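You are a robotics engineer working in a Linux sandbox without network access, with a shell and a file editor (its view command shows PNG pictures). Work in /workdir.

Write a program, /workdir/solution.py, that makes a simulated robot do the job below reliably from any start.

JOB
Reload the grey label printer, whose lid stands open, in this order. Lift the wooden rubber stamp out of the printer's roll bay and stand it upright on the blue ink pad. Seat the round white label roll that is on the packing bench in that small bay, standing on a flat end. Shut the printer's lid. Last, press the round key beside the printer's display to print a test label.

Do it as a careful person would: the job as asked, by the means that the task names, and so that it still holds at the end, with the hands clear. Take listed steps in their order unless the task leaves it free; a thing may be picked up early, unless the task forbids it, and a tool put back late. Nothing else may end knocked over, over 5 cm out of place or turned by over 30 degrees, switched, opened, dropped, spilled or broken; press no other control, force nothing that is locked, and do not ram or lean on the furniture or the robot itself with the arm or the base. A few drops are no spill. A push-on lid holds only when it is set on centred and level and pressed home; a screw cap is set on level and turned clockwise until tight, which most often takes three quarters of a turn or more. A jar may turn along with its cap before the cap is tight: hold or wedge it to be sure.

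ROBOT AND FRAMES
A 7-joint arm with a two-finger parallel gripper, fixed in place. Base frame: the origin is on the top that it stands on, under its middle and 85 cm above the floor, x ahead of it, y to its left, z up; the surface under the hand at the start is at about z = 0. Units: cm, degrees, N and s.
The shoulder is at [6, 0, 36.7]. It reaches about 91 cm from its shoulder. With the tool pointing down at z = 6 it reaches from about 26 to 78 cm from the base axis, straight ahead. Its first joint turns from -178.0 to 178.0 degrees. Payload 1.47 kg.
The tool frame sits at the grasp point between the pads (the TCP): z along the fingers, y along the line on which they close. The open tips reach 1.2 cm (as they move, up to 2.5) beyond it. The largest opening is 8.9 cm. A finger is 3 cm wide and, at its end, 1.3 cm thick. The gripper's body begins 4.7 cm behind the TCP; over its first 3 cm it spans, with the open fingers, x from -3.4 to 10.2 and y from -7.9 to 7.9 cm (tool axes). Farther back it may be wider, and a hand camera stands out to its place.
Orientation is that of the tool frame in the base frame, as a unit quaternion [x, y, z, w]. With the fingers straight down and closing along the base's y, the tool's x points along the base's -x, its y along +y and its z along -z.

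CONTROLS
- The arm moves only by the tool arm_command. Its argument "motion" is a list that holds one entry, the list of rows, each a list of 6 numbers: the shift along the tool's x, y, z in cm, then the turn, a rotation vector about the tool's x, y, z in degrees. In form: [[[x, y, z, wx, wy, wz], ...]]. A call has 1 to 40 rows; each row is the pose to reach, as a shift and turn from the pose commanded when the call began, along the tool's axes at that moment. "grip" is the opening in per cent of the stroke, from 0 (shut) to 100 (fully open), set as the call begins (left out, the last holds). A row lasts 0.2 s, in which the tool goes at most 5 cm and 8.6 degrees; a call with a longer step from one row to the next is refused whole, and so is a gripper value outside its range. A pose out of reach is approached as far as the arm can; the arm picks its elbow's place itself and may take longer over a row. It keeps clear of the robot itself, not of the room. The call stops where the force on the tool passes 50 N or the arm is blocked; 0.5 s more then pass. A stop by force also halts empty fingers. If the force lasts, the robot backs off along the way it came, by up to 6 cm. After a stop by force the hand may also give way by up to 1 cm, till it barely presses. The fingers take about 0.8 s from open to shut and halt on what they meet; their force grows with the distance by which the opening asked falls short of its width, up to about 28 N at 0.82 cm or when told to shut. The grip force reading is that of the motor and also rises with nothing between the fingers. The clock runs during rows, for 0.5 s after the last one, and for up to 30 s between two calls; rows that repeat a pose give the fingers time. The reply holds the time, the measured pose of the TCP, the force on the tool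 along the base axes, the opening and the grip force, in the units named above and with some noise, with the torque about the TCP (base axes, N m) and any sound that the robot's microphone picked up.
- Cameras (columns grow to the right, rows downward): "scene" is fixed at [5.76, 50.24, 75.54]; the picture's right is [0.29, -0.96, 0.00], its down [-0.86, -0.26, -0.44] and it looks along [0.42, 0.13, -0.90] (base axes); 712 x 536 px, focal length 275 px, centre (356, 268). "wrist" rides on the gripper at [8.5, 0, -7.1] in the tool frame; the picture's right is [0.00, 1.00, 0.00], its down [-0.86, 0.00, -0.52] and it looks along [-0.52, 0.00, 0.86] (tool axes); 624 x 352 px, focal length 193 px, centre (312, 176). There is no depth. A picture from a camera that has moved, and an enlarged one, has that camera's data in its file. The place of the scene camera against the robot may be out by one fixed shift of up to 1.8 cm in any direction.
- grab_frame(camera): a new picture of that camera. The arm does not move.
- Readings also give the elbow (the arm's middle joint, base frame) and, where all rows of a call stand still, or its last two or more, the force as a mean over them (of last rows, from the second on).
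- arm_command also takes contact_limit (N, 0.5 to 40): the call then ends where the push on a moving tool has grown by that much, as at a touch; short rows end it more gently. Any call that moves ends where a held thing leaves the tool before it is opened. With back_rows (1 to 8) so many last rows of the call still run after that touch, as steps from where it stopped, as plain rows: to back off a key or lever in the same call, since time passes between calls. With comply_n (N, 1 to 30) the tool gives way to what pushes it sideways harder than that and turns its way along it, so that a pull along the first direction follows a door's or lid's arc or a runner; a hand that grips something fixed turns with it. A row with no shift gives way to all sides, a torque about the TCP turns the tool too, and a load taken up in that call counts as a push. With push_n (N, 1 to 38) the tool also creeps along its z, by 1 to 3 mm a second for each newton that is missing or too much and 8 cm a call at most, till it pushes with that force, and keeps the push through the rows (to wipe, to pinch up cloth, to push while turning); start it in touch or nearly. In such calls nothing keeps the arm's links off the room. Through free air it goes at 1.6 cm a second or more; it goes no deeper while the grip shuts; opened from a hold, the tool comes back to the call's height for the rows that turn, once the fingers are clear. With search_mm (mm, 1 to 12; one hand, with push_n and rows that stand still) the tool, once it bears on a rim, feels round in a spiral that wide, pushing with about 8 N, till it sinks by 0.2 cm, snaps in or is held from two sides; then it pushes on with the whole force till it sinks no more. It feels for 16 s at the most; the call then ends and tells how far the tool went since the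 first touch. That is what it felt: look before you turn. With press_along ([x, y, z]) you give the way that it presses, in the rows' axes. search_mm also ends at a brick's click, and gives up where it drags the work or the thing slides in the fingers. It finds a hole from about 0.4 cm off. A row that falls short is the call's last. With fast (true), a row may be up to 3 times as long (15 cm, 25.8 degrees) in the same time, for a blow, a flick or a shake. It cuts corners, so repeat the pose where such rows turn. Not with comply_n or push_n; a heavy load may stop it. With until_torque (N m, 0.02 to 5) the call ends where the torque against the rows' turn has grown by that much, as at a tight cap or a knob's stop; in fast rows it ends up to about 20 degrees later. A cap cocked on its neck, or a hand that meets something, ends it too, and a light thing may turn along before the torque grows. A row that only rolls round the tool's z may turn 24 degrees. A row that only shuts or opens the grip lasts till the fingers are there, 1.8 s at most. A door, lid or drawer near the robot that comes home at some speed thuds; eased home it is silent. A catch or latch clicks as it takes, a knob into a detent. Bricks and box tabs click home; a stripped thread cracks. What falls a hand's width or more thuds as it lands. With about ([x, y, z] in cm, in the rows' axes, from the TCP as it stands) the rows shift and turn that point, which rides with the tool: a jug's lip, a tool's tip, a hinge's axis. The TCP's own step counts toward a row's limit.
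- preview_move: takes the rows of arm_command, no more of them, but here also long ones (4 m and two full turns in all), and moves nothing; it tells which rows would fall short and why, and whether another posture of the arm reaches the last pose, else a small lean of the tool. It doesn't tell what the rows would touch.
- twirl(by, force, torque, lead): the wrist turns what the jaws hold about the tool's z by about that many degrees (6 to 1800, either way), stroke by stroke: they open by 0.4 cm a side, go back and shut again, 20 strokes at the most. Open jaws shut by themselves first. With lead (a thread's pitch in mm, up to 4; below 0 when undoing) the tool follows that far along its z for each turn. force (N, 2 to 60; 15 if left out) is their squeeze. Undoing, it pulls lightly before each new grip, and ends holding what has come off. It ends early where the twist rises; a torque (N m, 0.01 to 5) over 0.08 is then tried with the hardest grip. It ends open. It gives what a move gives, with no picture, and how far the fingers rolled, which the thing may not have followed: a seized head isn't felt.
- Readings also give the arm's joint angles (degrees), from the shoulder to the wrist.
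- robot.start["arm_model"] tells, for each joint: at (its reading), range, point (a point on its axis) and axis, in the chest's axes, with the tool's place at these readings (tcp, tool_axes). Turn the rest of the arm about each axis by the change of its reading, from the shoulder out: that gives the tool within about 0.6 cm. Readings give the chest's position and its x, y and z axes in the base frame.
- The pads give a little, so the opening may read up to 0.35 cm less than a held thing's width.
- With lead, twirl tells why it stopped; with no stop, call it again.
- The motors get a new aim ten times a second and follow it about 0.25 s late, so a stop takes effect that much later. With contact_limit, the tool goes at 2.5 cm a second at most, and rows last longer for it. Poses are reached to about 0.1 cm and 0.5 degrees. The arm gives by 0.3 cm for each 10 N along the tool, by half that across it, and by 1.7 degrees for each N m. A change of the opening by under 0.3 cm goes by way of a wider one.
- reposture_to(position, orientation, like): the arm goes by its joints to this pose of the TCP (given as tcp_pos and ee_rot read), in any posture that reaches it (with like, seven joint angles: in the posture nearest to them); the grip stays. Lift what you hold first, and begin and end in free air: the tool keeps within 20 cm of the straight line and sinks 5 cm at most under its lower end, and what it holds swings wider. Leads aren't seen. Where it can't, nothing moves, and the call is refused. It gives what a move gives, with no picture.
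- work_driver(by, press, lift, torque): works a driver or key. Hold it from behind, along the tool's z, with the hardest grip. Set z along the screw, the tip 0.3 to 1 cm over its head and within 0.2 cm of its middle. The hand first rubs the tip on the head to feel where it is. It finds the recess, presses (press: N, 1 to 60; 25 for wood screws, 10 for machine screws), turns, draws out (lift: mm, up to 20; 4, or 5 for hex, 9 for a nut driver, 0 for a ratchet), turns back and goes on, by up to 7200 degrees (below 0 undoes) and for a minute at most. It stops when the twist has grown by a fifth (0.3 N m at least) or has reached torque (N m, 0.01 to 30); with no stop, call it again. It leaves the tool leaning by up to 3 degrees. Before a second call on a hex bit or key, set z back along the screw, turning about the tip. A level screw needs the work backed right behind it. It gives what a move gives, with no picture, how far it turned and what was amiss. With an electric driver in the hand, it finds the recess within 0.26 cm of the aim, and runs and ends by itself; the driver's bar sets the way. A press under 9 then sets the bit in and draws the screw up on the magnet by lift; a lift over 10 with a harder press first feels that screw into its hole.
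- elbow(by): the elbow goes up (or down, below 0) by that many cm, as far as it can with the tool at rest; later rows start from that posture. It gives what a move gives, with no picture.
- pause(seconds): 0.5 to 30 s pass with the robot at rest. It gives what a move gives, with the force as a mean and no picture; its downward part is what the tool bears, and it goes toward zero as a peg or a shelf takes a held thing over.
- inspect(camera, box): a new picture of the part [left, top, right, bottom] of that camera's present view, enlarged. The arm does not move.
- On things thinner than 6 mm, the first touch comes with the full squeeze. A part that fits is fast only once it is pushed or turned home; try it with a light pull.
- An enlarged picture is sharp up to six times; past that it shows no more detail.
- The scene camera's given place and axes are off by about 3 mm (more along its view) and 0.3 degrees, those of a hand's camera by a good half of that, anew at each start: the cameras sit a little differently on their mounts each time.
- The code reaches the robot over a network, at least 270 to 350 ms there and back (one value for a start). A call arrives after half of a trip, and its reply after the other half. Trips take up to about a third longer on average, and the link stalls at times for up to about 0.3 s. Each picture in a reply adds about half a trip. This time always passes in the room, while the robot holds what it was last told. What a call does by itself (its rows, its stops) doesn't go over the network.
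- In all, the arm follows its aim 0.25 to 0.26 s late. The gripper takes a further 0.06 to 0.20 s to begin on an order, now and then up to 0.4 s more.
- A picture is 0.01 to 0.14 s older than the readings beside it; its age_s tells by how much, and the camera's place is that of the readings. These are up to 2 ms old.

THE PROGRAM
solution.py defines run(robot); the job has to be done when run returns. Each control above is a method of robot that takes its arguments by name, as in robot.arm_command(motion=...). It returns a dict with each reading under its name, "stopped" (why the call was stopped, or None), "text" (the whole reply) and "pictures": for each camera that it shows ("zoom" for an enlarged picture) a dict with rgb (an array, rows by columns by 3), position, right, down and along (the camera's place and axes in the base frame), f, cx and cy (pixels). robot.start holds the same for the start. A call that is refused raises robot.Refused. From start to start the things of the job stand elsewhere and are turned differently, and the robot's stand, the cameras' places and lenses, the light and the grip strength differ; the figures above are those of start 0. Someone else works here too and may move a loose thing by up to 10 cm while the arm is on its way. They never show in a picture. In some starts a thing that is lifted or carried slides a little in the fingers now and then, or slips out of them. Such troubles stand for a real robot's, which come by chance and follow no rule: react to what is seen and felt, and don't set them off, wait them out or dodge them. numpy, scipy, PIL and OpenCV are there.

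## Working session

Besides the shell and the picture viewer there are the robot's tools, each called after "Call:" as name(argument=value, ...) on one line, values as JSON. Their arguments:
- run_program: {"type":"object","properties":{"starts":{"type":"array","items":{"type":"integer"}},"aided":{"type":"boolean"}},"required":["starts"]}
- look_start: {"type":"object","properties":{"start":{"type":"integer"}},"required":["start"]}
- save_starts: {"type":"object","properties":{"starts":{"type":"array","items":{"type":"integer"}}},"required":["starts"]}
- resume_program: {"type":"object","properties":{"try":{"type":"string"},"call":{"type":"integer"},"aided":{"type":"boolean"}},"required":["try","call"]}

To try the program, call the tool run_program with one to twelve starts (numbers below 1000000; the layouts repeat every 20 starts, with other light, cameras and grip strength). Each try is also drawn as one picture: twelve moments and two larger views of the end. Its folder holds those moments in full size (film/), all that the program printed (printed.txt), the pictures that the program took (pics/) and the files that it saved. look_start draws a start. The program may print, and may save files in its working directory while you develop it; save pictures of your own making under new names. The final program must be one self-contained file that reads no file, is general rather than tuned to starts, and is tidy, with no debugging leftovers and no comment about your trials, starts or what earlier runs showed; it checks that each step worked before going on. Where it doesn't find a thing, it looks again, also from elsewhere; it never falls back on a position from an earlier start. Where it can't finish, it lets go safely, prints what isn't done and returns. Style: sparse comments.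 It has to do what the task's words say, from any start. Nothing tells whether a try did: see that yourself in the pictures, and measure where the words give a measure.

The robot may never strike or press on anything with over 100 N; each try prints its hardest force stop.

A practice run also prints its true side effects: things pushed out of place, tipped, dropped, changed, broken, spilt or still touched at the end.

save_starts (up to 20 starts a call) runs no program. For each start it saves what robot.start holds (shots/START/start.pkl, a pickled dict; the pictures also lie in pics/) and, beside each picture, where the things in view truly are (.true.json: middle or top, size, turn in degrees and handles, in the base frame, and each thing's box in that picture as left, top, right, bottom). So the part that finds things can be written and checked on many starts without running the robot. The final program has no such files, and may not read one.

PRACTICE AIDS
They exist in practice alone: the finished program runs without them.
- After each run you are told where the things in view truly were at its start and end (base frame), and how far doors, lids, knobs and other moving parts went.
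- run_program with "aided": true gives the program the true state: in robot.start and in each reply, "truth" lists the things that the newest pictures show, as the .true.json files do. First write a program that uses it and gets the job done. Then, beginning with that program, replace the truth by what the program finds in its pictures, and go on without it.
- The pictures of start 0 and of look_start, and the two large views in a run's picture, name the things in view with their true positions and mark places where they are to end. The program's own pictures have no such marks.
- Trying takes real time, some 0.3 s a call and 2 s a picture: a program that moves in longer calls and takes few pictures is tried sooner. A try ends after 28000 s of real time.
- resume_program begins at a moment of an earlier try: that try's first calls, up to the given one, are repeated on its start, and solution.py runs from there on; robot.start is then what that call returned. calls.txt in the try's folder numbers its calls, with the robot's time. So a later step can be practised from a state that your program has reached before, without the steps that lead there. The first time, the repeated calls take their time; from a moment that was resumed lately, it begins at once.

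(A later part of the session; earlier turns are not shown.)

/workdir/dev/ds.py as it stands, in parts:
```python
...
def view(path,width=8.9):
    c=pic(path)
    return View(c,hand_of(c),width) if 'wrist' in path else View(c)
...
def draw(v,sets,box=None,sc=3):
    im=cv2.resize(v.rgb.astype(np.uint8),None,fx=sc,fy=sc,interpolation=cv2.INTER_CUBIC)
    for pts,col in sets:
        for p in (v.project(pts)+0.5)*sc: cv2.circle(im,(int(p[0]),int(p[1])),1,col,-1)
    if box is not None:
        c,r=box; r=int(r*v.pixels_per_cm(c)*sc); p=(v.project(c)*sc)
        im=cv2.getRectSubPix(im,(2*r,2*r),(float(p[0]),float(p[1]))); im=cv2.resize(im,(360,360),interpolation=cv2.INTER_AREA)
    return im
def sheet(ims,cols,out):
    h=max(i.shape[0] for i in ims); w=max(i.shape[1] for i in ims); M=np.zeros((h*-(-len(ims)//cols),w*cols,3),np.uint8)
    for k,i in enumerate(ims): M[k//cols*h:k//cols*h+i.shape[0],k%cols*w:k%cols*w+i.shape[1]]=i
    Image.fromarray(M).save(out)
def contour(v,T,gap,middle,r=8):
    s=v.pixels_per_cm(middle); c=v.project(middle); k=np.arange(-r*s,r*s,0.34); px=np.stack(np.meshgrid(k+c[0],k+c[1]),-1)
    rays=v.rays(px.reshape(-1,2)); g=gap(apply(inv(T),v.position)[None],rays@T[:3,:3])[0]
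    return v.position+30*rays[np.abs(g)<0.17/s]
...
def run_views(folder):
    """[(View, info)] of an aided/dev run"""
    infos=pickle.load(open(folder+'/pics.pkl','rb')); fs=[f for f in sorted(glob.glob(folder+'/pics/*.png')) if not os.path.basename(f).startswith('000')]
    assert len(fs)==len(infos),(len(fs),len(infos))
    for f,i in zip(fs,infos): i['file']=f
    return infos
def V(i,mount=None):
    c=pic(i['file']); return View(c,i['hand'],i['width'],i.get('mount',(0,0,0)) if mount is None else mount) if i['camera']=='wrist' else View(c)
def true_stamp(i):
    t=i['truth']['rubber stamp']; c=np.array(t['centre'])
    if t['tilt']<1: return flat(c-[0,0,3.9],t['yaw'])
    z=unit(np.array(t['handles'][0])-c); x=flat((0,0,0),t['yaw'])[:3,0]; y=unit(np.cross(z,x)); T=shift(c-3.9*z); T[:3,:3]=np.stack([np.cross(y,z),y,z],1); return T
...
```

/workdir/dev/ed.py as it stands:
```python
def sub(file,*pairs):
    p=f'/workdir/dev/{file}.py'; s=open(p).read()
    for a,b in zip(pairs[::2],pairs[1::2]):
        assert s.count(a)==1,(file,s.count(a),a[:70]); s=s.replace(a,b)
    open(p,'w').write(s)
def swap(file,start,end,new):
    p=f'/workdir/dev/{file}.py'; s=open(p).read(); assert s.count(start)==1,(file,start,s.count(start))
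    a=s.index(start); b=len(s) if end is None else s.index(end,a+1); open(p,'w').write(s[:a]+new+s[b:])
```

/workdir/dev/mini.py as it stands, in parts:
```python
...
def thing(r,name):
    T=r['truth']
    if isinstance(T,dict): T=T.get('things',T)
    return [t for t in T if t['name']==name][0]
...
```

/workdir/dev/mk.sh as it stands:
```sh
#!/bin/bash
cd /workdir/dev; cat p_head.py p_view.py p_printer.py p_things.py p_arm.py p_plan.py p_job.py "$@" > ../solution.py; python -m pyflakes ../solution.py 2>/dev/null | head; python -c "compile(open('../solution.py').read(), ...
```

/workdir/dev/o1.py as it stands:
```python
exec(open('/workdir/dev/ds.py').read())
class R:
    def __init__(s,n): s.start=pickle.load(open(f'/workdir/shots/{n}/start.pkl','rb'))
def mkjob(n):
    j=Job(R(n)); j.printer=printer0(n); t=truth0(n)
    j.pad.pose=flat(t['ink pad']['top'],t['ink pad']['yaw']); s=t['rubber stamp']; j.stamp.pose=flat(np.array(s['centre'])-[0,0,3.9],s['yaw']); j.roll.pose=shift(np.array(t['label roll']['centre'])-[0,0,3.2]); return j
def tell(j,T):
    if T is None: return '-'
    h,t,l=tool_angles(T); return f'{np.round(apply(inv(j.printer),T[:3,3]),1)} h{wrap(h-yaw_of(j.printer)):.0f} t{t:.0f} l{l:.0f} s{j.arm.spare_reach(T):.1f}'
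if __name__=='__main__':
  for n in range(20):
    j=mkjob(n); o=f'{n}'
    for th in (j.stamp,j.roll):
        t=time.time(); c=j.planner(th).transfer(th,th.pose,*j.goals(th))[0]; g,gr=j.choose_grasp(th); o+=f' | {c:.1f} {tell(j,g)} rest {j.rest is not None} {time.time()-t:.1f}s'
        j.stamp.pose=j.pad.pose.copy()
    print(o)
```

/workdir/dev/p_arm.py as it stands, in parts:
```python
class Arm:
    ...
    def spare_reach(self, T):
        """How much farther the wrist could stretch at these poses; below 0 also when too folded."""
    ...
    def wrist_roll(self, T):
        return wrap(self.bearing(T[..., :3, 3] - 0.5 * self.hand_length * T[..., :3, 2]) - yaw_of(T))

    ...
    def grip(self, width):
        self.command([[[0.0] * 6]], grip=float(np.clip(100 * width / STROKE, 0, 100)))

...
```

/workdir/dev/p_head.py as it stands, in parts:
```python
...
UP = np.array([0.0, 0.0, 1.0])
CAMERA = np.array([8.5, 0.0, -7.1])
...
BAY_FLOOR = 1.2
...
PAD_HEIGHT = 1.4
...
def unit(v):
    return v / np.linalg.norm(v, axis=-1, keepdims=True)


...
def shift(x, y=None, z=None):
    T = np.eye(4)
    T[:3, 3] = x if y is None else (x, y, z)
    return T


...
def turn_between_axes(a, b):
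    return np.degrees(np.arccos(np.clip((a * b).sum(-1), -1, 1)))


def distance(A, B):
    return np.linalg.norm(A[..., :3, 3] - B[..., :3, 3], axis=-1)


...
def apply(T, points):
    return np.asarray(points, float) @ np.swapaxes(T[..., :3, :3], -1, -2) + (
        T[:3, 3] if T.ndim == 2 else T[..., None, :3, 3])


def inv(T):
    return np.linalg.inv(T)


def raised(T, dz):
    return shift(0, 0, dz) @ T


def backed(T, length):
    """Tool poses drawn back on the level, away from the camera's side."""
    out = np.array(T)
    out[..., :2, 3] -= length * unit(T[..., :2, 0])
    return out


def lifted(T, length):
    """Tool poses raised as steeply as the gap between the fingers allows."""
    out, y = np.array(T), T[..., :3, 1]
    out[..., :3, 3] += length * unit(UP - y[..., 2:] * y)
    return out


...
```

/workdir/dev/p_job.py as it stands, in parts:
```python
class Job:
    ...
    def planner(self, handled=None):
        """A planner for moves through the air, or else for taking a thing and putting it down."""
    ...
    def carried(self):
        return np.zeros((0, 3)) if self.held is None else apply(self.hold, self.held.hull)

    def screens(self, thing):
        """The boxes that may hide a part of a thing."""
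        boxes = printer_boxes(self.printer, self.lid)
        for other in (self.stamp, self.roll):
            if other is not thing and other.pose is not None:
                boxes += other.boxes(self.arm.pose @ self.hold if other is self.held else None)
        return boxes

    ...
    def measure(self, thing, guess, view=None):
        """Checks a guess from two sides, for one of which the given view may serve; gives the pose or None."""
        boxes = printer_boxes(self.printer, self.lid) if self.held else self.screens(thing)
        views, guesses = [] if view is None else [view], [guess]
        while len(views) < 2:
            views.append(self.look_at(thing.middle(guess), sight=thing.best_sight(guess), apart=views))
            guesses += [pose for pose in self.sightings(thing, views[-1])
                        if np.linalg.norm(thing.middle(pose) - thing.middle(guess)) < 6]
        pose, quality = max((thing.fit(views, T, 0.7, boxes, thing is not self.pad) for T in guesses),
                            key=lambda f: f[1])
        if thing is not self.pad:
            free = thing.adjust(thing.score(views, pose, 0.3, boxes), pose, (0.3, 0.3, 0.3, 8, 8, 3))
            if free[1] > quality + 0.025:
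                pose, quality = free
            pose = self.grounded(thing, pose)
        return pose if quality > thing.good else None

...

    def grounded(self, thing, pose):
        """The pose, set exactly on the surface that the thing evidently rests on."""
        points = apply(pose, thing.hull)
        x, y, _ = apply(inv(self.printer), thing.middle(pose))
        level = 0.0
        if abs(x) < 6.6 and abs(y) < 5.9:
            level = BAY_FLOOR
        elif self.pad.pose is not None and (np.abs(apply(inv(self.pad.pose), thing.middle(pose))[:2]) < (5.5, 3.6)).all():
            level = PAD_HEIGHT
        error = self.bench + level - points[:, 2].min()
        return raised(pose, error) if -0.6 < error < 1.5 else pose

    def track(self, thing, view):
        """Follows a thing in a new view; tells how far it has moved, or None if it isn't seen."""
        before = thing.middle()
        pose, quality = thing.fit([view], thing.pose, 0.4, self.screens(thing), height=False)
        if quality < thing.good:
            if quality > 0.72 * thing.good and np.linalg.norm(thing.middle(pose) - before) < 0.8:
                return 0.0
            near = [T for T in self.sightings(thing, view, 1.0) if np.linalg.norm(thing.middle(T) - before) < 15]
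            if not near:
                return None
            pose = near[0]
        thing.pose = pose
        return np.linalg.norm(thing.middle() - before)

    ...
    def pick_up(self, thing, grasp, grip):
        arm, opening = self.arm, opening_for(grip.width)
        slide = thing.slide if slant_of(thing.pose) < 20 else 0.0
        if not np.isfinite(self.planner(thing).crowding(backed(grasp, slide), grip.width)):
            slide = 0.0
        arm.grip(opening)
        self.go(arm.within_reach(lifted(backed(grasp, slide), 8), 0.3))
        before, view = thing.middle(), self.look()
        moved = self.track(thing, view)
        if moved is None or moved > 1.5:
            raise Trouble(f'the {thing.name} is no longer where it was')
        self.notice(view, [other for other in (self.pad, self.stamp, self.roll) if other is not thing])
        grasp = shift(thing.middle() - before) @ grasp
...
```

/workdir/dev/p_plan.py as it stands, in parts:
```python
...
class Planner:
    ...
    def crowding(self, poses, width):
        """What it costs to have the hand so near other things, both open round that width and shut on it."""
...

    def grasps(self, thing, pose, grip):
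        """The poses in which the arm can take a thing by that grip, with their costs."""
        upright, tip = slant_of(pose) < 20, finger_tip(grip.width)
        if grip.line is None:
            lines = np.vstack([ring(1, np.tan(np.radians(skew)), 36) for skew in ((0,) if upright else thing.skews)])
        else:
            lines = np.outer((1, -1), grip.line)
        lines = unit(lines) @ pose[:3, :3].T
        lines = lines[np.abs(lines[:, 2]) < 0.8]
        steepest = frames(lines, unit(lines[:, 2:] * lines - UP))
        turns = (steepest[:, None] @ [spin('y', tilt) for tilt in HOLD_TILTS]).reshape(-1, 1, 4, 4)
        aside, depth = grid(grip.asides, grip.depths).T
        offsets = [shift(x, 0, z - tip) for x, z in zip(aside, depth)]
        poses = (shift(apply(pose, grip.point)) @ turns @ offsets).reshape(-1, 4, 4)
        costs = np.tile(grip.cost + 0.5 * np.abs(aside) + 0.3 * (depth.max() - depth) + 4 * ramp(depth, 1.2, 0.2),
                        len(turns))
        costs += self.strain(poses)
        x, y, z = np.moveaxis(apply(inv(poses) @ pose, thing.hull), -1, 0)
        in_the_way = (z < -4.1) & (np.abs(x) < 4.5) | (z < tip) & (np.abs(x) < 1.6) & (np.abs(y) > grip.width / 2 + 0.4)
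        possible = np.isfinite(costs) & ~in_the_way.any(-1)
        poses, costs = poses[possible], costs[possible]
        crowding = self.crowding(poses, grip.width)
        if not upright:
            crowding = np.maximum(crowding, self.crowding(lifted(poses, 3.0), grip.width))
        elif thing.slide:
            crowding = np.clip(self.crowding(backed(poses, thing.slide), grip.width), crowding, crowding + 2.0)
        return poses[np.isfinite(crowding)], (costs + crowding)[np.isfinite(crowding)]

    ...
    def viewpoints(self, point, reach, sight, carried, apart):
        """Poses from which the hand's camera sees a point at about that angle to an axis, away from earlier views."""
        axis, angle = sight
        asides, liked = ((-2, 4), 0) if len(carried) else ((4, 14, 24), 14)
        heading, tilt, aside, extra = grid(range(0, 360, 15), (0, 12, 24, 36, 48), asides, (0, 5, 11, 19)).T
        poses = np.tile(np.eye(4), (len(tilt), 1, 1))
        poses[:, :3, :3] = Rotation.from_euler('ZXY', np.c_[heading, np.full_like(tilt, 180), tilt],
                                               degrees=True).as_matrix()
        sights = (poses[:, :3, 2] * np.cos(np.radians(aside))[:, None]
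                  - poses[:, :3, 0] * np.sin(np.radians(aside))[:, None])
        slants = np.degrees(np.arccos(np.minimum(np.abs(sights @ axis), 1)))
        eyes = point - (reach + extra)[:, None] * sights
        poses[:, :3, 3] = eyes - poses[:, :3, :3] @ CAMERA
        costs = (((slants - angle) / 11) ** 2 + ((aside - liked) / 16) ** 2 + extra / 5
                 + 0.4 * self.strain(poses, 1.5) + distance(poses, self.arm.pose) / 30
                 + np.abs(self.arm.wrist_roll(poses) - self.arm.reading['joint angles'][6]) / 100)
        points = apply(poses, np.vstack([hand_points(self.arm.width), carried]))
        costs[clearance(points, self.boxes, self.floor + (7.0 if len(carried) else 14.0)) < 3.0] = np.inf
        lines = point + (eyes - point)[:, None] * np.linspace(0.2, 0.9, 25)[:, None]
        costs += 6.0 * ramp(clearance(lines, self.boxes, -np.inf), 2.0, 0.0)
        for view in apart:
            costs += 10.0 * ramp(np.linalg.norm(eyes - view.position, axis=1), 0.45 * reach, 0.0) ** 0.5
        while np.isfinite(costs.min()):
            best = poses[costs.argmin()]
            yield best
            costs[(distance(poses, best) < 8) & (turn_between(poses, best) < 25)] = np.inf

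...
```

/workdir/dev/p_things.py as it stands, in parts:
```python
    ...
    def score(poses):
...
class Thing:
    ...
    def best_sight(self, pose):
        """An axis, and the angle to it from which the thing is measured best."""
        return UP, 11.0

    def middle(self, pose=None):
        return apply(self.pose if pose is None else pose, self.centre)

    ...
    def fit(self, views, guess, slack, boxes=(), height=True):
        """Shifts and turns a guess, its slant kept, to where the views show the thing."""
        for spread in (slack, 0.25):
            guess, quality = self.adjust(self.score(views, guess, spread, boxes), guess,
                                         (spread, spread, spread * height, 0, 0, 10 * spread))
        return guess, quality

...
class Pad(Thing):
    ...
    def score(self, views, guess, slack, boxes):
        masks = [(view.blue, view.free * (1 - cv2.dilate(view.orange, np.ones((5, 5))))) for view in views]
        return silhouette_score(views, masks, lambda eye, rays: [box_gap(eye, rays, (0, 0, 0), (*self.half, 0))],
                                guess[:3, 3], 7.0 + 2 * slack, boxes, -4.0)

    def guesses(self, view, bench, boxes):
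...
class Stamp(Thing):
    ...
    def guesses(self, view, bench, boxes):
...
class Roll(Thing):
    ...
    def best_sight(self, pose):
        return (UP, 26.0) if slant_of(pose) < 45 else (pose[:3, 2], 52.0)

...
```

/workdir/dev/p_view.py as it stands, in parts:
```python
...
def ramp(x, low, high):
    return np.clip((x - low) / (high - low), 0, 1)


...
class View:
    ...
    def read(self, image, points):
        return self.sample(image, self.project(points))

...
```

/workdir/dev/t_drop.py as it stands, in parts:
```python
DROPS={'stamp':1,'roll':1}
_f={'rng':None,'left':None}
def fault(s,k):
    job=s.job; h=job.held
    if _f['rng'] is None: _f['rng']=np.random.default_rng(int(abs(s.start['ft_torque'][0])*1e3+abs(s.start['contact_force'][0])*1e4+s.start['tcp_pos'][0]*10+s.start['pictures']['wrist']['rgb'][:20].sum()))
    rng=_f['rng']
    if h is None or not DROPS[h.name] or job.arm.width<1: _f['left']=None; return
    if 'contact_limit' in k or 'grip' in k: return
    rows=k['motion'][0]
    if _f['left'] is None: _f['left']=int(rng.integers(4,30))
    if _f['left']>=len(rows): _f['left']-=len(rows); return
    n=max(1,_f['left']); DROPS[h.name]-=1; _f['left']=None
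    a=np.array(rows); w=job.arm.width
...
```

```bash
cd /workdir/dev; cat > o10.py <<'EOF'
__name__='x'; exec(open('/workdir/dev/o1.py').read())
j=mkjob(12); I=[i for i in run_views('/workdir/runs/015_start112') if 147.6<i['clock']<158]
ims=[]; th=j.stamp; T=true_stamp(I[-1]); vs=[V(i) for i in I]
for i,v in zip(I,vs): print(i['clock'],i['camera'],i['stack'],v.position-th.middle(T))
j.roll.pose=j.printer@shift(0,0,1.2)
for dz in (0,-1,-2.6):
    P,q=th.fit(vs,raised(T,dz),0.4,j.screens(th),False); print(dz,q,th.middle(P)-th.middle(T),[th.score([v],P,.25,())(P[None])[0].round(2) for v in vs])
    ims+=[draw(v,[(contour(v,P,th.gaps,th.middle(P)),(0,255,0))],(th.middle(T),7)) for v in vs]
P,q=th.fit(vs,raised(T,-2.2),0.7,j.screens(th)); print(q,th.middle(P)-th.middle(T))
for v in vs: print([(th.middle(p)-th.middle(T),round(q,2)) for p,q in th.guesses(v,j.bench,j.screens(th)) if distance(p,T)<9])
sheet(ims[::2]+ims[1::2],3,'o.png')
EOF
python o10.py
```

```text
152.2 wrist ['locate'] [-2.26 -4.2  26.54]
157.2 wrist ['locate', 'measure'] [-2.16 -7.5  43.08]
0 1.2942837349666776 [-0.1  -0.02  0.  ] [np.float64(1.34), np.float64(1.23)]
-1 1.3453096324225076 [-0.02  0.16 -1.  ] [np.float64(1.39), np.float64(1.29)]
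-2.6 1.362475761486688 [ 0.1   0.31 -2.6 ] [np.float64(1.38), np.float64(1.33)]
1.3629305258620625 [ 0.1   0.32 -2.63]
[(array([ 0.1 ,  0.21, -2.22]), 1.39), (array([-0.14, -2.05,  1.  ]), 1.04), (array([ 0.27,  1.42, -7.73]), 1.0)]
[(array([ 0.19,  0.8 , -5.58]), 1.39), (array([-0.23, -1.24, -3.78]), 0.99), (array([  0.3 ,   2.  , -10.74]), 1.06)]
```

View /workdir/dev/o.png

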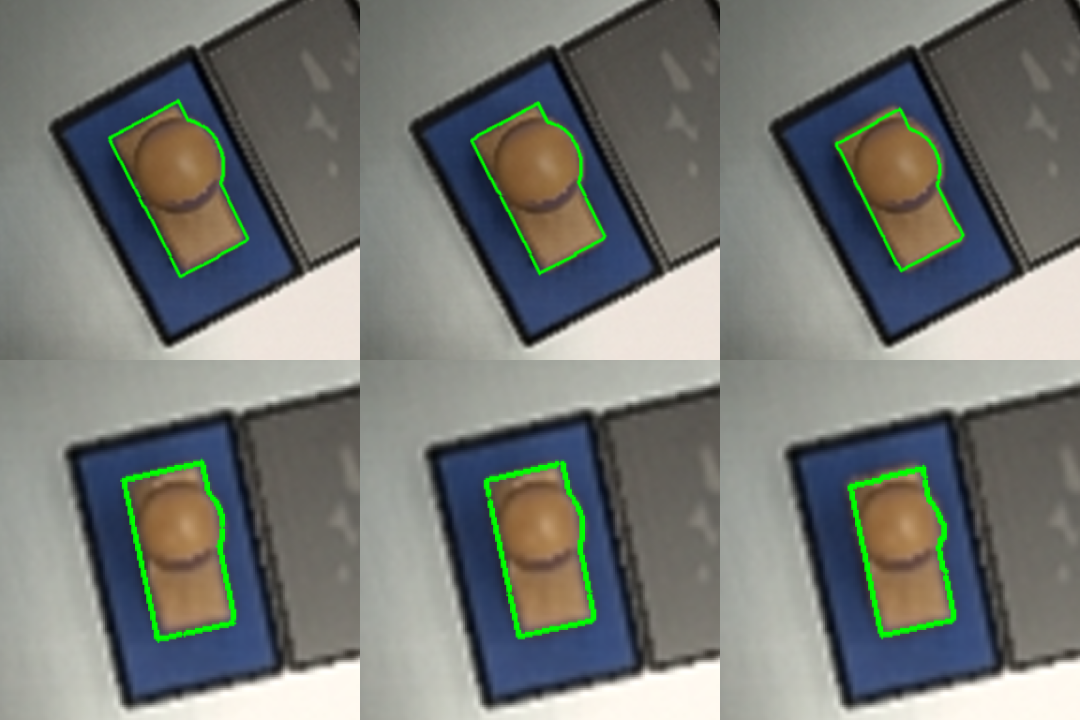

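```bash
cd /workdir/dev; cat > e1.py <<'EOF'
exec(open('ed.py').read())
sub('p_plan','''            costs += 10.0 * ramp(np.linalg.norm(eyes - view.position, axis=1), 0.45 * reach, 0.0) ** 0.5
''','''            costs += 10.0 * ramp(turn_between_axes(sights, unit(point - view.position)), 25.0, 0.0) ** 0.5
''','''            crowding = np.clip(self.crowding(backed(poses, thing.slide), grip.width), crowding, crowding + 2.0)
''','''            crowding = np.clip(self.sliding(poses, thing.slide, grip.width), crowding, crowding + 2.0)
''','''    def grasps(self, thing, pose, grip):
''','''    def sliding(self, poses, length, width):
        """What it costs to come to these poses from the side."""
        starts = backed(poses, length)
        return np.where(self.arm.spare_reach(lifted(starts, 4.0)) > 0.3, self.crowding(starts, width), np.inf)

    def grasps(self, thing, pose, grip):
''','''        """Poses from which the hand's camera sees a point at about that angle to an axis, away from earlier views."""
''','''        """Poses from which the hand's camera sees a point at about that angle to an axis, from a new side."""
''')
sub('p_job','''        if not np.isfinite(self.planner(thing).crowding(backed(grasp, slide), grip.width)):
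''','''        if not np.isfinite(self.planner(thing).sliding(grasp, slide, grip.width)):
''','''            pose = self.grounded(thing, pose)
''','''            gap = self.gap_under(thing, pose)
            if gap < -1.0:
                pose, quality = thing.fit(views, raised(pose, -gap), 0.5, boxes, height=False)
            elif gap < 0.6:
                pose = raised(pose, -gap)
''')
swap('p_job','    def grounded(self, thing, pose):','    def track(self','''    def gap_under(self, thing, pose):
        """How far a thing in this pose is over the bench, the bay's floor or the ink pad."""
        middle, level = thing.middle(pose), 0.0
        if (np.abs(apply(inv(self.printer), middle)[:2]) < (6.6, 5.9)).all():
            level = BAY_FLOOR
        elif self.pad.pose is not None and (np.abs(apply(inv(self.pad.pose), middle)[:2]) < (5.5, 3.6)).all():
            level = PAD_HEIGHT
        return apply(pose, thing.hull)[:, 2].min() - self.bench - level

''')
EOF
python e1.py; bash mk.sh t_log.py; cat > o11.py <<'EOF'
__name__='x'; exec(open('/workdir/dev/o1.py').read())
# parallax of the two viewpoints, for each layout and thing
for n in range(20):
    j=mkjob(n); o=f'{n:2d}'
    for th,pose in ((j.pad,j.pad.pose),(j.stamp,j.stamp.pose),(j.stamp,j.pad.pose),(j.roll,j.roll.pose),(j.roll,j.printer@shift(0,0,1.2))):
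        th.pose=pose.copy(); p=th.middle(); vs=[]; j.arm.reading=dict(j.robot.start)
        for k in range(2):
            T=next(j.planner().viewpoints(p,27.0,th.best_sight(pose),j.carried(),vs))
            j.arm.reading=dict(j.arm.reading,tcp_pos=T[:3,3],ee_rot=Rotation.from_matrix(T[:3,:3]).as_quat()); j.arm.reading['joint angles']=[0]*6+[j.arm.wrist_roll(T)]
            class v: position=apply(T,CAMERA)
            vs.append(v)
        d=[v.position-p for v in vs]
        o+=f' | {turn_between_axes(unit(d[0]),unit(d[1])):3.0f} ({turn_between_axes(unit(d[0]),UP):2.0f},{turn_between_axes(unit(d[1]),UP):2.0f}; {np.linalg.norm(d[1]):.0f})'
    print(o)
EOF
python o11.py
```

```text
1778 ../solution.py
 0 |  25 ( 8,22; 32) |  33 (10,24; 32) |  26 (10,20; 32) |  28 (14,24; 27) |  29 (24,24; 27)
 1 |  26 (14,14; 27) |  32 (10,24; 32) |  26 (14,14; 32) |  28 (24,14; 27) |  33 (14,20; 27)
 2 |  29 ( 8,24; 27) |  33 (10,24; 32) |  26 (10,24; 38) |  28 (14,24; 27) |  31 (14,20; 27)
 3 |  26 (14,14; 27) |  25 (14,12; 32) |  25 (14,12; 32) |  29 (24,24; 27) |  42 (24,20; 27)
 4 |  25 ( 8,22; 32) |  34 (10,24; 32) |  26 (10,20; 32) |  29 (24,24; 27) |  34 (14,20; 27)
 5 |  26 (14,14; 27) |  26 (14,12; 32) |  26 (14,12; 32) |  29 (24,24; 27) |  34 (14,20; 27)
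 6 |  25 ( 8,22; 32) |  26 (14,12; 32) |  26 (10,22; 32) |  36 (14,22; 32) |  34 (14,20; 27)
 7 |  25 ( 8,24; 32) |  26 (14,12; 32) |  26 (10,24; 32) |  36 (24,22; 32) |  34 (14,20; 27)
 8 |  26 (14,14; 27) |  26 (14,14; 32) |  26 (14,14; 32) |  28 (14,24; 27) |  31 (14,20; 27)
 9 |  26 (14,14; 27) |  26 (14,14; 32) |  26 (14,14; 32) |  29 (24,24; 27) |  31 (14,20; 27)
10 |  25 ( 8,32; 38) |  26 (14,14; 32) |  26 (10,24; 38) |  29 (24,24; 27) |  33 (14,20; 27)
11 |  26 (14,14; 27) |  26 (14,12; 32) |  26 (14,12; 32) |  29 (24,24; 27) |  44 (24,20; 27)
12 |  25 ( 8,22; 32) |  26 (14,12; 32) |  26 (10,22; 32) |  28 (24,14; 27) |  34 (14,20; 27)
13 |  26 (14,14; 27) |  33 (10,24; 32) |  34 (10,24; 32) |  29 (24,24; 27) |  34 (14,20; 27)
14 |  25 ( 8,22; 32) |  26 (14,12; 32) |  26 (10,20; 32) |  29 (24,24; 27) |  44 (24,20; 27)
15 |  25 ( 8,24; 32) |  26 (14,12; 32) |  26 (10,24; 32) |  28 (24,22; 32) |  34 (14,20; 27)
16 |  25 ( 8,22; 32) |  25 (14,12; 32) |  26 (10,20; 32) |  29 (24,24; 27) |  42 (24,20; 27)
17 |  25 ( 8,22; 32) |  33 (10,24; 32) |  26 (10,22; 38) |  28 (14,24; 27) |  33 (14,20; 27)
18 |  25 ( 8,32; 38) |  26 (14,14; 32) |  26 (10,32; 32) |  28 (14,24; 27) |  29 (24,24; 27)
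19 |  25 ( 8,32; 38) |  26 (14,14; 32) |  26 (10,24; 32) |  28 (14,24; 27) |  31 (14,20; 27)
```

```bash
cd /workdir/dev; sed -i 's/unit(point - view.position)), 25.0, 0.0)/unit(point - view.position)), 22.0, 0.0)/' p_plan.py; bash mk.sh t_log.py t_drop.py
```

```text
1799 ../solution.py
```

Call:
run_program(starts=[135,147,152,141,146,158,149,153], aided=true)

```text
start 135: the program ran to its end; ended at 392 s after 197 calls; force stops 0; side effects: none; picture: runs/016_start135/film.png
truly, at the start (base frame, cm): rubber stamp middle [39.2, 30.0, 0.1], turned 90.0 degrees; ink pad top [79.2, 37.4, -3.6], turned -24.0 degrees; label roll middle [77.2, 21.2, -1.8], turned -25.0 degrees; printer roll bay top [39.2, 30.0, -3.8], turned 90.0 degrees; printer lid middle [30.1, 30.0, 11.1], turned to 110.0 degrees (shut 0.0, open 110.0); print key middle [50.5, 34.5, 5.0], slid to -0.0 (shut 0.0, open 0.2); spray bottle trigger middle [28.0, 71.3, 17.5], turned to -0.0 degrees (shut 0.0, open 20.0); nut pouch middle [3.4, 57.0, 3.1], turned 88.0 degrees; check scale middle [38.7, 55.0, -1.5], turned 90.0 degrees; spray bottle middle [28.0, 75.0, 8.5], turned 90.0 degrees
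truly, at the end (base frame, cm): rubber stamp middle [78.5, 37.9, 0.3], turned -36.0 degrees; ink pad top [79.2, 37.4, -3.6], turned -24.0 degrees; label roll middle [39.4, 30.1, -0.6], turned -22.0 degrees; printer lid middle [38.8, 30.0, 5.8], turned to -0.0 degrees (shut 0.0, open 110.0); print key middle [50.5, 34.5, 5.0], slid to -0.0 (shut 0.0, open 0.2); label printer middle [45.5, 30.0, 0.0], turned 90.0 degrees; sponge middle [66.3, 13.6, -3.4]; roller outfeed button middle [43.0, 5.0, 5.8], slid to -0.0 (shut 0.0, open 0.4); roller return button middle [43.0, -1.0, 5.8], slid to -0.0 (shut 0.0, open 0.4); label printer cord middle [33.3, 17.8, -4.1]; ink pad middle [80.7, 40.7, -4.2], turned -24.0 degrees; speed dial middle [35.8, 3.0, 6.4], turned to 60.0 degrees (shut 0.0, open 120.0); marker pen middle [54.0, 0.0, -4.1], turned 96.0 degrees; label printer plug middle [30.0, 10.4, 0.0], turned -180.0 degrees; check scale middle [38.7, 55.0, -1.5], turned 90.0 degrees; batch card middle [65.5, -2.0, -5.0], turned 87.0 degrees
truly, parts that move: printer lid turns from 0 (shut) to 110 (open) degrees: 110 at the start, -0 to 110 on the way, -0 at the end; print key slides from 0 (shut) to 2 (open) mm: -0 at the start, -0 to 1.2 on the way, -0 at the end; spray bottle trigger turns from 0 (shut) to 20 (open) degrees: -0 at the start, -0 to -0 on the way, -0 at the end; roller outfeed button slides from 0 (shut) to 4 (open) mm: -0 at the start, -0 to -0 on the way, -0 at the end; speed dial turns from 0 (shut) to 120 (open) degrees: 60 at the start, 60 to 60 on the way, 60 at the end; roller return button slides from 0 (shut) to 4 (open) mm: -0 at the start, -0 to -0 on the way, -0 at the end; scale power key slides from 0 (shut) to 2 (open) mm: -0 at the start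, -0 to -0 on the way, -0 at the end; end barrier switch turns from 0 (shut) to 70 (open) degrees: 0 at the start, 0 to 0 on the way, 0 at the end
Trying again: the move was stopped: the held thing left the tool
Trying again: the arm cannot take that hold on the roll
Trying again: the move was stopped: the held thing left the tool
Done.

start 147: the program ran to its end; ended at 348 s after 172 calls; force stops 0; side effects: none; picture: runs/016_start147/film.png
truly, at the start (base frame, cm): rubber stamp middle [39.2, 30.0, 0.1], turned 90.0 degrees; ink pad top [69.9, 50.9, -3.6], turned -116.0 degrees; label roll middle [77.4, 13.9, -1.8], turned -4.0 degrees; printer roll bay top [39.2, 30.0, -3.8], turned 90.0 degrees; printer lid middle [30.1, 30.0, 11.1], turned to 110.0 degrees (shut 0.0, open 110.0); print key middle [50.5, 34.5, 5.0], slid to -0.0 (shut 0.0, open 0.2); reset button middle [43.0, -8.5, 5.8], slid to -0.0 (shut 0.0, open 0.4); stop button middle [43.0, -14.0, 5.8], slid to -0.0 (shut 0.0, open 0.4); end barrier switch middle [35.8, -8.0, 6.4], turned to 0.0 degrees (shut 0.0, open 70.0); start button middle [43.0, -19.5, 5.8], slid to -0.0 (shut 0.0, open 0.4); roller return button middle [43.0, -1.0, 5.8], slid to -0.0 (shut 0.0, open 0.4); direction switch middle [35.8, -18.0, 6.4], turned to 0.0 degrees (shut 0.0, open 70.0); emergency stop button middle [42.0, -27.0, 8.0], slid to 0.0 (shut 0.0, open 1.2); speed dial middle [35.8, 3.0, 6.4], turned to 60.0 degrees (shut 0.0, open 120.0); roller outfeed button middle [43.0, 5.0, 5.8], slid to -0.0 (shut 0.0, open 0.4); main switch middle [28.5, -27.0, 6.3], turned to 90.0 degrees (shut 0.0, open 90.0)
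truly, at the end (base frame, cm): rubber stamp middle [69.4, 50.6, 0.3], turned -111.0 degrees; ink pad top [69.9, 50.9, -3.6], turned -116.0 degrees; label roll middle [39.3, 30.1, -0.6], turned 168.0 degrees; printer lid middle [38.8, 30.0, 5.8], turned to -0.0 degrees (shut 0.0, open 110.0); print key middle [50.5, 34.5, 5.0], slid to -0.0 (shut 0.0, open 0.2); label printer middle [45.5, 30.0, 0.0], turned 90.0 degrees; sponge middle [66.0, 14.0, -3.4]; roller outfeed button middle [43.0, 5.0, 5.8], slid to -0.0 (shut 0.0, open 0.4); roller return button middle [43.0, -1.0, 5.8], slid to -0.0 (shut 0.0, open 0.4); label printer cord middle [33.3, 17.8, -4.1]; speed dial middle [35.8, 3.0, 6.4], turned to 60.0 degrees (shut 0.0, open 120.0); ink pad middle [73.2, 49.3, -4.2], turned -116.0 degrees; scale power key middle [50.0, 58.5, 0.2], slid to -0.0 (shut 0.0, open 0.2); marker pen middle [54.0, 0.0, -4.1], turned 96.0 degrees; label printer plug middle [30.0, 10.4, 0.0], turned -180.0 degrees; check scale middle [38.7, 55.0, -1.5], turned 90.0 degrees
truly, parts that move: printer lid turns from 0 (shut) to 110 (open) degrees: 110 at the start, -0 to 110 on the way, -0 at the end; print key slides from 0 (shut) to 2 (open) mm: -0 at the start, -0 to 1.2 on the way, -0 at the end; reset button slides from 0 (shut) to 4 (open) mm: -0 at the start, -0 to -0 on the way, -0 at the end; stop button slides from 0 (shut) to 4 (open) mm: -0 at the start, -0 to -0 on the way, -0 at the end; end barrier switch turns from 0 (shut) to 70 (open) degrees: 0 at the start, 0 to 0 on the way, 0 at the end; start button slides from 0 (shut) to 4 (open) mm: -0 at the start, -0 to -0 on the way, -0 at the end; roller return button slides from 0 (shut) to 4 (open) mm: -0 at the start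, -0 to -0 on the way, -0 at the end; direction switch turns from 0 (shut) to 70 (open) degrees: 0 at the start, 0 to 0 on the way, 0 at the end
Trying again: the move was stopped: the held thing left the tool
Trying again: the move was stopped: the held thing left the tool
Done.

start 152: the program ran to its end; ended at 418 s after 203 calls; force stops 0; side effects: none; picture: runs/016_start152/film.png
truly, at the start (base frame, cm): rubber stamp middle [34.2, 35.0, 0.1], turned 90.0 degrees; ink pad top [63.2, 54.7, -3.6], turned -92.0 degrees; label roll middle [74.0, 18.5, -1.8], turned 89.0 degrees; printer lid middle [25.1, 35.0, 11.1], turned to 110.0 degrees (shut 0.0, open 110.0); print key middle [45.5, 39.5, 5.0], slid to -0.0 (shut 0.0, open 0.2); spray bottle trigger middle [23.0, 76.3, 17.5], turned to -0.0 degrees (shut 0.0, open 20.0); nut pouch middle [-1.6, 62.0, 3.1], turned 88.0 degrees
truly, at the end (base frame, cm): rubber stamp middle [63.5, 56.1, 0.3], turned 96.0 degrees; ink pad top [63.4, 55.2, -3.6], turned -95.0 degrees; label roll middle [34.4, 35.0, -0.6], turned 139.0 degrees; printer lid middle [33.8, 35.0, 5.8], turned to -0.0 degrees (shut 0.0, open 110.0); print key middle [45.5, 39.5, 5.0], slid to -0.0 (shut 0.0, open 0.2); label printer middle [40.5, 35.0, 0.0], turned 90.0 degrees; sponge middle [61.0, 19.0, -3.4]; roller outfeed button middle [38.0, 10.0, 5.8], slid to -0.0 (shut 0.0, open 0.4); label printer cord middle [28.3, 22.8, -4.1]; speed dial middle [30.8, 8.0, 6.4], turned to 60.0 degrees (shut 0.0, open 120.0); roller return button middle [38.0, 4.0, 5.8], slid to -0.0 (shut 0.0, open 0.4); ink pad middle [67.0, 54.9, -4.2], turned -95.0 degrees; marker pen middle [49.0, 5.0, -4.1], turned 96.0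 degrees; check scale middle [33.7, 60.0, -1.5], turned 90.0 degrees; batch card middle [60.5, 3.0, -5.0], turned 87.0 degrees; reset button middle [38.0, -3.5, 5.8], slid to -0.0 (shut 0.0, open 0.4)
truly, parts that move: printer lid turns from 0 (shut) to 110 (open) degrees: 110 at the start, -0 to 110 on the way, -0 at the end; print key slides from 0 (shut) to 2 (open) mm: -0 at the start, -0 to 1.3 on the way, -0 at the end; spray bottle trigger turns from 0 (shut) to 20 (open) degrees: -0 at the start, -0 to -0 on the way, -0 at the end; roller outfeed button slides from 0 (shut) to 4 (open) mm: -0 at the start, -0 to -0 on the way, -0 at the end; speed dial turns from 0 (shut) to 120 (open) degrees: 60 at the start, 60 to 60 on the way, 60 at the end; roller return button slides from 0 (shut) to 4 (open) mm: -0 at the start, -0 to -0 on the way, -0 at the end; scale power key slides from 0 (shut) to 2 (open) mm: -0 at the start, -0 to -0 on the way, -0 at the end; reset button slides from 0 (shut) to 4 (open) mm: -0 at the start, -0 to -0 on the way, -0 at the end
Trying again: the move was stopped: the held thing left the tool
Trying again: the stamp has slipped out
Trying again: the move was stopped: the held thing left the tool
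Done.

start 141: the program ran to its end; ended at 643 s after 308 calls; force stops 0; side effects: label roll was dropped, not set down; picture: runs/016_start141/film.png
truly, at the start (base frame, cm): rubber stamp middle [6.5, 64.2, 5.1], turned 45.0 degrees; ink pad top [42.0, 56.2, 1.4], turned 59.0 degrees; label roll middle [52.3, 49.1, 3.2], turned 3.0 degrees; printer roll bay top [6.5, 64.2, 1.2], turned 45.0 degrees; printer lid middle [0.1, 70.6, 16.1], turned to 110.0 degrees (shut 0.0, open 110.0); print key middle [17.7, 59.4, 10.0], slid to -0.0 (shut 0.0, open 0.2); speed dial middle [-15.0, 47.5, 11.4], turned to 60.0 degrees (shut 0.0, open 120.0); roller outfeed button middle [-8.5, 43.8, 10.8], slid to -0.0 (shut 0.0, open 0.4); roller return button middle [-12.7, 39.6, 10.8], slid to -0.0 (shut 0.0, open 0.4); end barrier switch middle [-22.8, 39.7, 11.4], turned to 0.0 degrees (shut 0.0, open 70.0); reset button middle [-18.0, 34.3, 10.8], slid to -0.0 (shut 0.0, open 0.4); stop button middle [-21.9, 30.4, 10.8], slid to -0.0 (shut 0.0, open 0.4); label printer plug middle [-13.9, 56.8, 5.0], turned 135.0 degrees; direction switch middle [-29.8, 32.7, 11.4], turned to 0.0 degrees (shut 0.0, open 70.0); start button middle [-25.8, 26.5, 10.8], slid to -0.0 (shut 0.0, open 0.4)
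truly, at the end (base frame, cm): rubber stamp middle [42.0, 56.4, 5.3], turned 56.0 degrees; label roll middle [4.3, 65.2, 5.2], turned -140.0 degrees; printer roll bay top [6.5, 64.2, 1.2], turned 45.0 degrees; printer lid middle [0.1, 70.6, 16.1], turned to 110.0 degrees (shut 0.0, open 110.0); print key middle [17.7, 59.4, 10.0], slid to -0.0 (shut 0.0, open 0.2); ink pad middle [38.9, 58.1, 0.8], turned 59.0 degrees; label printer middle [11.0, 59.8, 5.0], turned 45.0 degrees; scale power key middle [34.3, 76.7, 5.2], slid to -0.0 (shut 0.0, open 0.2); tare key middle [37.1, 79.5, 5.2], slid to -0.0 (shut 0.0, open 0.2); check scale middle [23.9, 82.2, 3.5], turned 45.0 degrees; sponge middle [14.1, 33.9, 1.6]; nut pouch middle [48.6, 85.4, 3.1], turned 137.0 degrees; label printer cord middle [-6.3, 59.8, 0.9]; roller outfeed button middle [-8.5, 43.8, 10.8], slid to -0.0 (shut 0.0, open 0.4); spray bottle trigger middle [27.8, 101.4, 22.5], turned to -0.0 degrees (shut 0.0, open 20.0); label printer plug middle [-13.9, 56.8, 5.0], turned 135.0 degrees
truly, parts that move: printer lid turns from 0 (shut) to 110 (open) degrees: 110 at the start, 110 to 110 on the way, 110 at the end; print key slides from 0 (shut) to 2 (open) mm: -0 at the start, -0 to -0 on the way, -0 at the end; speed dial turns from 0 (shut) to 120 (open) degrees: 60 at the start, 60 to 60 on the way, 60 at the end; roller outfeed button slides from 0 (shut) to 4 (open) mm: -0 at the start, -0 to -0 on the way, -0 at the end; roller return button slides from 0 (shut) to 4 (open) mm: -0 at the start, -0 to -0 on the way, -0 at the end; end barrier switch turns from 0 (shut) to 70 (open) degrees: 0 at the start, 0 to 0 on the way, 0 at the end; reset button slides from 0 (shut) to 4 (open) mm: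 -0 at the start, -0 to -0 on the way, -0 at the end; stop button slides from 0 (shut) to 4 (open) mm: -0 at the start, -0 to -0 on the way, -0 at the end
Trying again: the move was stopped: the held thing left the tool
Trying again: the move was stopped: the held thing left the tool
Trying again: no hold on the roll can be reached
Trying again: no hold on the roll can be reached
Stopped: no hold on the roll can be reached. Not done: seat the roll in the bay; see that the stamp still stands on the pad; shut the lid; press the key

start 146: the program ran to its end; ended at 308 s after 172 calls; force stops 0; side effects: none; picture: runs/016_start146/film.png
truly, at the start (base frame, cm): rubber stamp middle [10.1, 60.7, 5.1], turned 45.0 degrees; ink pad top [59.8, 51.5, 1.4], turned 96.0 degrees; label roll middle [37.1, 55.9, 3.2], turned -96.0 degrees; printer roll bay top [10.1, 60.7, 1.2], turned 45.0 degrees; printer lid middle [3.6, 67.1, 16.1], turned to 110.0 degrees (shut 0.0, open 110.0); print key middle [21.2, 55.9, 10.0], slid to -0.0 (shut 0.0, open 0.2); speed dial middle [-11.4, 44.0, 11.4], turned to 60.0 degrees (shut 0.0, open 120.0); roller return button middle [-9.2, 36.1, 10.8], slid to -0.0 (shut 0.0, open 0.4); roller outfeed button middle [-4.9, 40.3, 10.8], slid to -0.0 (shut 0.0, open 0.4); end barrier switch middle [-19.2, 36.2, 11.4], turned to 0.0 degrees (shut 0.0, open 70.0); reset button middle [-14.5, 30.8, 10.8], slid to -0.0 (shut 0.0, open 0.4); stop button middle [-18.4, 26.9, 10.8], slid to -0.0 (shut 0.0, open 0.4); direction switch middle [-26.3, 29.1, 11.4], turned to 0.0 degrees (shut 0.0, open 70.0); start button middle [-22.3, 23.0, 10.8], slid to -0.0 (shut 0.0, open 0.4); label printer plug middle [-10.3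, 53.3, 5.0], turned 135.0 degrees; emergency stop button middle [-28.3, 18.4, 13.0], slid to 0.0 (shut 0.0, open 1.2)
truly, at the end (base frame, cm): rubber stamp middle [59.8, 51.7, 5.3], turned -81.0 degrees; ink pad top [59.8, 51.5, 1.4], turned 96.0 degrees; printer lid middle [9.8, 60.9, 10.8], turned to -0.0 degrees (shut 0.0, open 110.0); print key middle [21.2, 55.9, 10.0], slid to -0.0 (shut 0.0, open 0.2); label printer middle [14.5, 56.2, 5.0], turned 45.0 degrees; sponge middle [17.7, 30.4, 1.6]; roller outfeed button middle [-4.9, 40.3, 10.8], slid to -0.0 (shut 0.0, open 0.4); scale power key middle [37.8, 73.2, 5.2], slid to -0.0 (shut 0.0, open 0.2); label printer cord middle [-2.8, 56.2, 0.9]; roller return button middle [-9.2, 36.1, 10.8], slid to -0.0 (shut 0.0, open 0.4); speed dial middle [-11.4, 44.0, 11.4], turned to 60.0 degrees (shut 0.0, open 120.0); check scale middle [27.4, 78.7, 3.5], turned 45.0 degrees; marker pen middle [-0.7, 29.0, 0.9], turned 51.0 degrees; tare key middle [40.7, 76.0, 5.2], slid to -0.0 (shut 0.0, open 0.2); label printer plug middle [-10.3, 53.3, 5.0], turned 135.0 degrees; batch card middle [6.0, 19.4, 0.0], turned 42.0 degrees
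truly, parts that move: printer lid turns from 0 (shut) to 110 (open) degrees: 110 at the start, -0 to 110 on the way, -0 at the end; print key slides from 0 (shut) to 2 (open) mm: -0 at the start, -0 to 1.2 on the way, -0 at the end; speed dial turns from 0 (shut) to 120 (open) degrees: 60 at the start, 60 to 60 on the way, 60 at the end; roller return button slides from 0 (shut) to 4 (open) mm: -0 at the start, -0 to -0 on the way, -0 at the end; roller outfeed button slides from 0 (shut) to 4 (open) mm: -0 at the start, -0 to -0 on the way, -0 at the end; end barrier switch turns from 0 (shut) to 70 (open) degrees: 0 at the start, 0 to 0 on the way, 0 at the end; reset button slides from 0 (shut) to 4 (open) mm: -0 at the start, -0 to -0 on the way, -0 at the end; stop button slides from 0 (shut) to 4 (open) mm: -0 at the start, -0 to -0 on the way, -0 at the end
Trying again: the move was stopped: the held thing left the tool
Trying again: the move was stopped: the held thing left the tool
Done.

start 158: the program ran to its end; ended at 677 s after 307 calls; force stops 0; side effects: none; picture: runs/016_start158/film.png
truly, at the start (base frame, cm): rubber stamp middle [64.2, 0.6, 5.1], turned -45.0 degrees; ink pad top [66.8, -56.3, 1.4], turned 28.0 degrees; label roll middle [36.8, -43.1, 3.2], turned 19.0 degrees; printer lid middle [70.6, 7.0, 16.1], turned to 110.0 degrees (shut 0.0, open 110.0); print key middle [59.4, -10.6, 10.0], slid to -0.0 (shut 0.0, open 0.2); sponge middle [33.9, -7.1, 1.6]
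truly, at the end (base frame, cm): rubber stamp middle [67.3, -56.5, 5.3], turned 24.0 degrees; ink pad top [66.8, -56.3, 1.4], turned 28.0 degrees; label roll middle [64.1, 0.5, 4.4], turned 62.0 degrees; printer lid middle [64.5, 0.8, 10.8], turned to -0.0 degrees (shut 0.0, open 110.0); print key middle [59.4, -10.6, 10.0], slid to -0.0 (shut 0.0, open 0.2); label printer middle [59.8, -3.9, 5.0], turned -45.0 degrees; sponge middle [33.9, -7.1, 1.6]; roller outfeed button middle [43.8, 15.6, 10.8], slid to -0.0 (shut 0.0, open 0.4); label printer cord middle [59.8, 13.4, 0.9]; roller return button middle [39.6, 19.8, 10.8], slid to -0.0 (shut 0.0, open 0.4); speed dial middle [47.5, 22.1, 11.4], turned to 60.0 degrees (shut 0.0, open 120.0); label printer plug middle [56.8, 20.9, 5.0], turned 45.0 degrees; marker pen middle [32.5, 11.3, 0.9], turned -39.0 degrees; check scale middle [82.2, -16.8, 3.5], turned -45.0 degrees; batch card middle [23.0, 4.6, 0.0], turned -48.0 degrees; reset button middle [34.3, 25.1, 10.8], slid to -0.0 (shut 0.0, open 0.4)
truly, parts that move: printer lid turns from 0 (shut) to 110 (open) degrees: 110 at the start, -0 to 110 on the way, -0 at the end; print key slides from 0 (shut) to 2 (open) mm: -0 at the start, -0 to 1.3 on the way, -0 at the end; roller outfeed button slides from 0 (shut) to 4 (open) mm: -0 at the start, -0 to -0 on the way, -0 at the end; speed dial turns from 0 (shut) to 120 (open) degrees: 60 at the start, 60 to 60 on the way, 60 at the end; roller return button slides from 0 (shut) to 4 (open) mm: -0 at the start, -0 to -0 on the way, -0 at the end; spray bottle trigger turns from 0 (shut) to 20 (open) degrees: -0 at the start, -0 to -0 on the way, -0 at the end; end barrier switch turns from 0 (shut) to 70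 (open) degrees: 0 at the start, 0 to 0 on the way, 0 at the end; reset button slides from 0 (shut) to 4 (open) mm: -0 at the start, -0 to -0 on the way, -0 at the end
Trying again: the move was stopped: the held thing left the tool
Trying again: the hand touched something on its way to the stamp
Trying again: the move was stopped: the held thing left the tool
Done.

start 149: the program ran to its end; ended at 177 s after 67 calls; force stops 0; side effects: stamp tipped; stamp was dropped, not set down; picture: runs/016_start149/film.png
truly, at the start (base frame, cm): rubber stamp middle [50.0, 45.8, 5.1], turned 0.0 degrees; ink pad top [62.8, 7.1, 1.4], turned 92.0 degrees; label roll middle [38.0, 1.2, 3.2], turned 79.0 degrees; printer roll bay top [50.0, 45.8, 1.2], turned 0.0 degrees; printer lid middle [50.0, 54.9, 16.1], turned to 110.0 degrees (shut 0.0, open 110.0); print key middle [54.5, 34.5, 10.0], slid to -0.0 (shut 0.0, open 0.2); roller outfeed button middle [25.0, 42.0, 10.8], slid to -0.0 (shut 0.0, open 0.4); label printer middle [50.0, 39.5, 5.0], turned 0.0 degrees; roller return button middle [19.0, 42.0, 10.8], slid to -0.0 (shut 0.0, open 0.4); sponge middle [34.0, 19.0, 1.6]; speed dial middle [23.0, 49.2, 11.4], turned to 60.0 degrees (shut 0.0, open 120.0)
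truly, at the end (base frame, cm): rubber stamp middle [51.2, 47.5, 2.8], turned -9.0 degrees; ink pad top [62.8, 7.1, 1.4], turned 92.0 degrees; label roll middle [38.0, 1.2, 3.2], turned 79.0 degrees; printer roll bay top [50.0, 45.8, 1.2], turned 0.0 degrees; printer lid middle [50.0, 54.9, 16.1], turned to 110.0 degrees (shut 0.0, open 110.0); print key middle [54.5, 34.5, 10.0], slid to -0.0 (shut 0.0, open 0.2); label printer middle [50.0, 39.5, 5.0], turned 0.0 degrees; roller outfeed button middle [25.0, 42.0, 10.8], slid to -0.0 (shut 0.0, open 0.4); label printer cord middle [37.8, 51.7, 0.9]; label printer plug middle [30.4, 55.0, 5.0], turned 90.0 degrees; sponge middle [34.0, 19.0, 1.6]; speed dial middle [23.0, 49.2, 11.4], turned to 60.0 degrees (shut 0.0, open 120.0); roller return button middle [19.0, 42.0, 10.8], slid to -0.0 (shut 0.0, open 0.4); check scale middle [75.0, 46.3, 3.5], turned 0.0 degrees; scale power key middle [78.5, 35.0, 5.2], slid to -0.0 (shut 0.0, open 0.2); marker pen middle [20.0, 31.0, 0.9], turned 6.0 degrees
truly, parts that move: printer lid turns from 0 (shut) to 110 (open) degrees: 110 at the start, 110 to 110 on the way, 110 at the end; print key slides from 0 (shut) to 2 (open) mm: -0 at the start, -0 to -0 on the way, -0 at the end; roller outfeed button slides from 0 (shut) to 4 (open) mm: -0 at the start, -0 to -0 on the way, -0 at the end; roller return button slides from 0 (shut) to 4 (open) mm: -0 at the start, -0 to -0 on the way, -0 at the end; speed dial turns from 0 (shut) to 120 (open) degrees: 60 at the start, 60 to 60 on the way, 60 at the end; scale power key slides from 0 (shut) to 2 (open) mm: -0 at the start, -0 to -0 on the way, -0 at the end; tare key slides from 0 (shut) to 2 (open) mm: -0 at the start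, -0 to -0 on the way, -0 at the end; reset button slides from 0 (shut) to 4 (open) mm: -0 at the start, -0 to -0 on the way, -0 at the end
Trying again: the move was stopped: the held thing left the tool
Trying again: no hold on the stamp can be reached
Trying again: no hold on the stamp can be reached
Stopped: no hold on the stamp can be reached. Not done: stand the stamp on the ink pad; seat the roll in the bay; see that the stamp still stands on the pad; shut the lid; press the key

start 153: the program ran to its end; ended at 336 s after 178 calls; force stops 0; side effects: none; picture: runs/016_start153/film.png
truly, at the start (base frame, cm): rubber stamp middle [6.5, 64.2, 5.1], turned 45.0 degrees; ink pad top [53.5, 48.2, 1.4], turned -69.0 degrees; label roll middle [43.6, 26.4, 3.2], turned -159.0 degrees; printer lid middle [0.1, 70.6, 16.1], turned to 110.0 degrees (shut 0.0, open 110.0); print key middle [17.7, 59.4, 10.0], slid to -0.0 (shut 0.0, open 0.2)
truly, at the end (base frame, cm): rubber stamp middle [53.7, 48.4, 5.3], turned 113.0 degrees; ink pad top [53.5, 48.2, 1.4], turned -69.0 degrees; label roll middle [6.5, 64.2, 4.4], turned 139.0 degrees; printer lid middle [6.2, 64.5, 10.8], turned to -0.0 degrees (shut 0.0, open 110.0); print key middle [17.7, 59.4, 10.0], slid to -0.0 (shut 0.0, open 0.2); label printer middle [11.0, 59.8, 5.0], turned 45.0 degrees; sponge middle [14.1, 33.9, 1.6]; roller outfeed button middle [-8.5, 43.8, 10.8], slid to -0.0 (shut 0.0, open 0.4); roller return button middle [-12.7, 39.6, 10.8], slid to -0.0 (shut 0.0, open 0.4); label printer cord middle [-6.3, 59.8, 0.9]; speed dial middle [-15.0, 47.5, 11.4], turned to 60.0 degrees (shut 0.0, open 120.0); scale power key middle [34.3, 76.7, 5.2],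 slid to -0.0 (shut 0.0, open 0.2); marker pen middle [-4.2, 32.5, 0.9], turned 51.0 degrees; label printer plug middle [-13.9, 56.8, 5.0], turned 135.0 degrees; check scale middle [23.9, 82.2, 3.5], turned 45.0 degrees; tare key middle [37.1, 79.5, 5.2], slid to -0.0 (shut 0.0, open 0.2)
truly, parts that move: printer lid turns from 0 (shut) to 110 (open) degrees: 110 at the start, -0 to 110 on the way, -0 at the end; print key slides from 0 (shut) to 2 (open) mm: -0 at the start, -0 to 1.3 on the way, -0 at the end; roller outfeed button slides from 0 (shut) to 4 (open) mm: -0 at the start, -0 to -0 on the way, -0 at the end; speed dial turns from 0 (shut) to 120 (open) degrees: 60 at the start, 60 to 60 on the way, 60 at the end; scale power key slides from 0 (shut) to 2 (open) mm: -0 at the start, -0 to -0 on the way, -0 at the end; roller return button slides from 0 (shut) to 4 (open) mm: -0 at the start, -0 to -0 on the way, -0 at the end; tare key slides from 0 (shut) to 2 (open) mm: -0 at the start, -0 to -0 on the way, -0 at the end; spray bottle trigger turns from 0 (shut) to 20 (open) degrees: -0 at the start, -0 to -0 on the way, -0 at the end
Trying again: the move was stopped: the held thing left the tool
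Trying again: the move was stopped: the held thing left the tool
Done.
```

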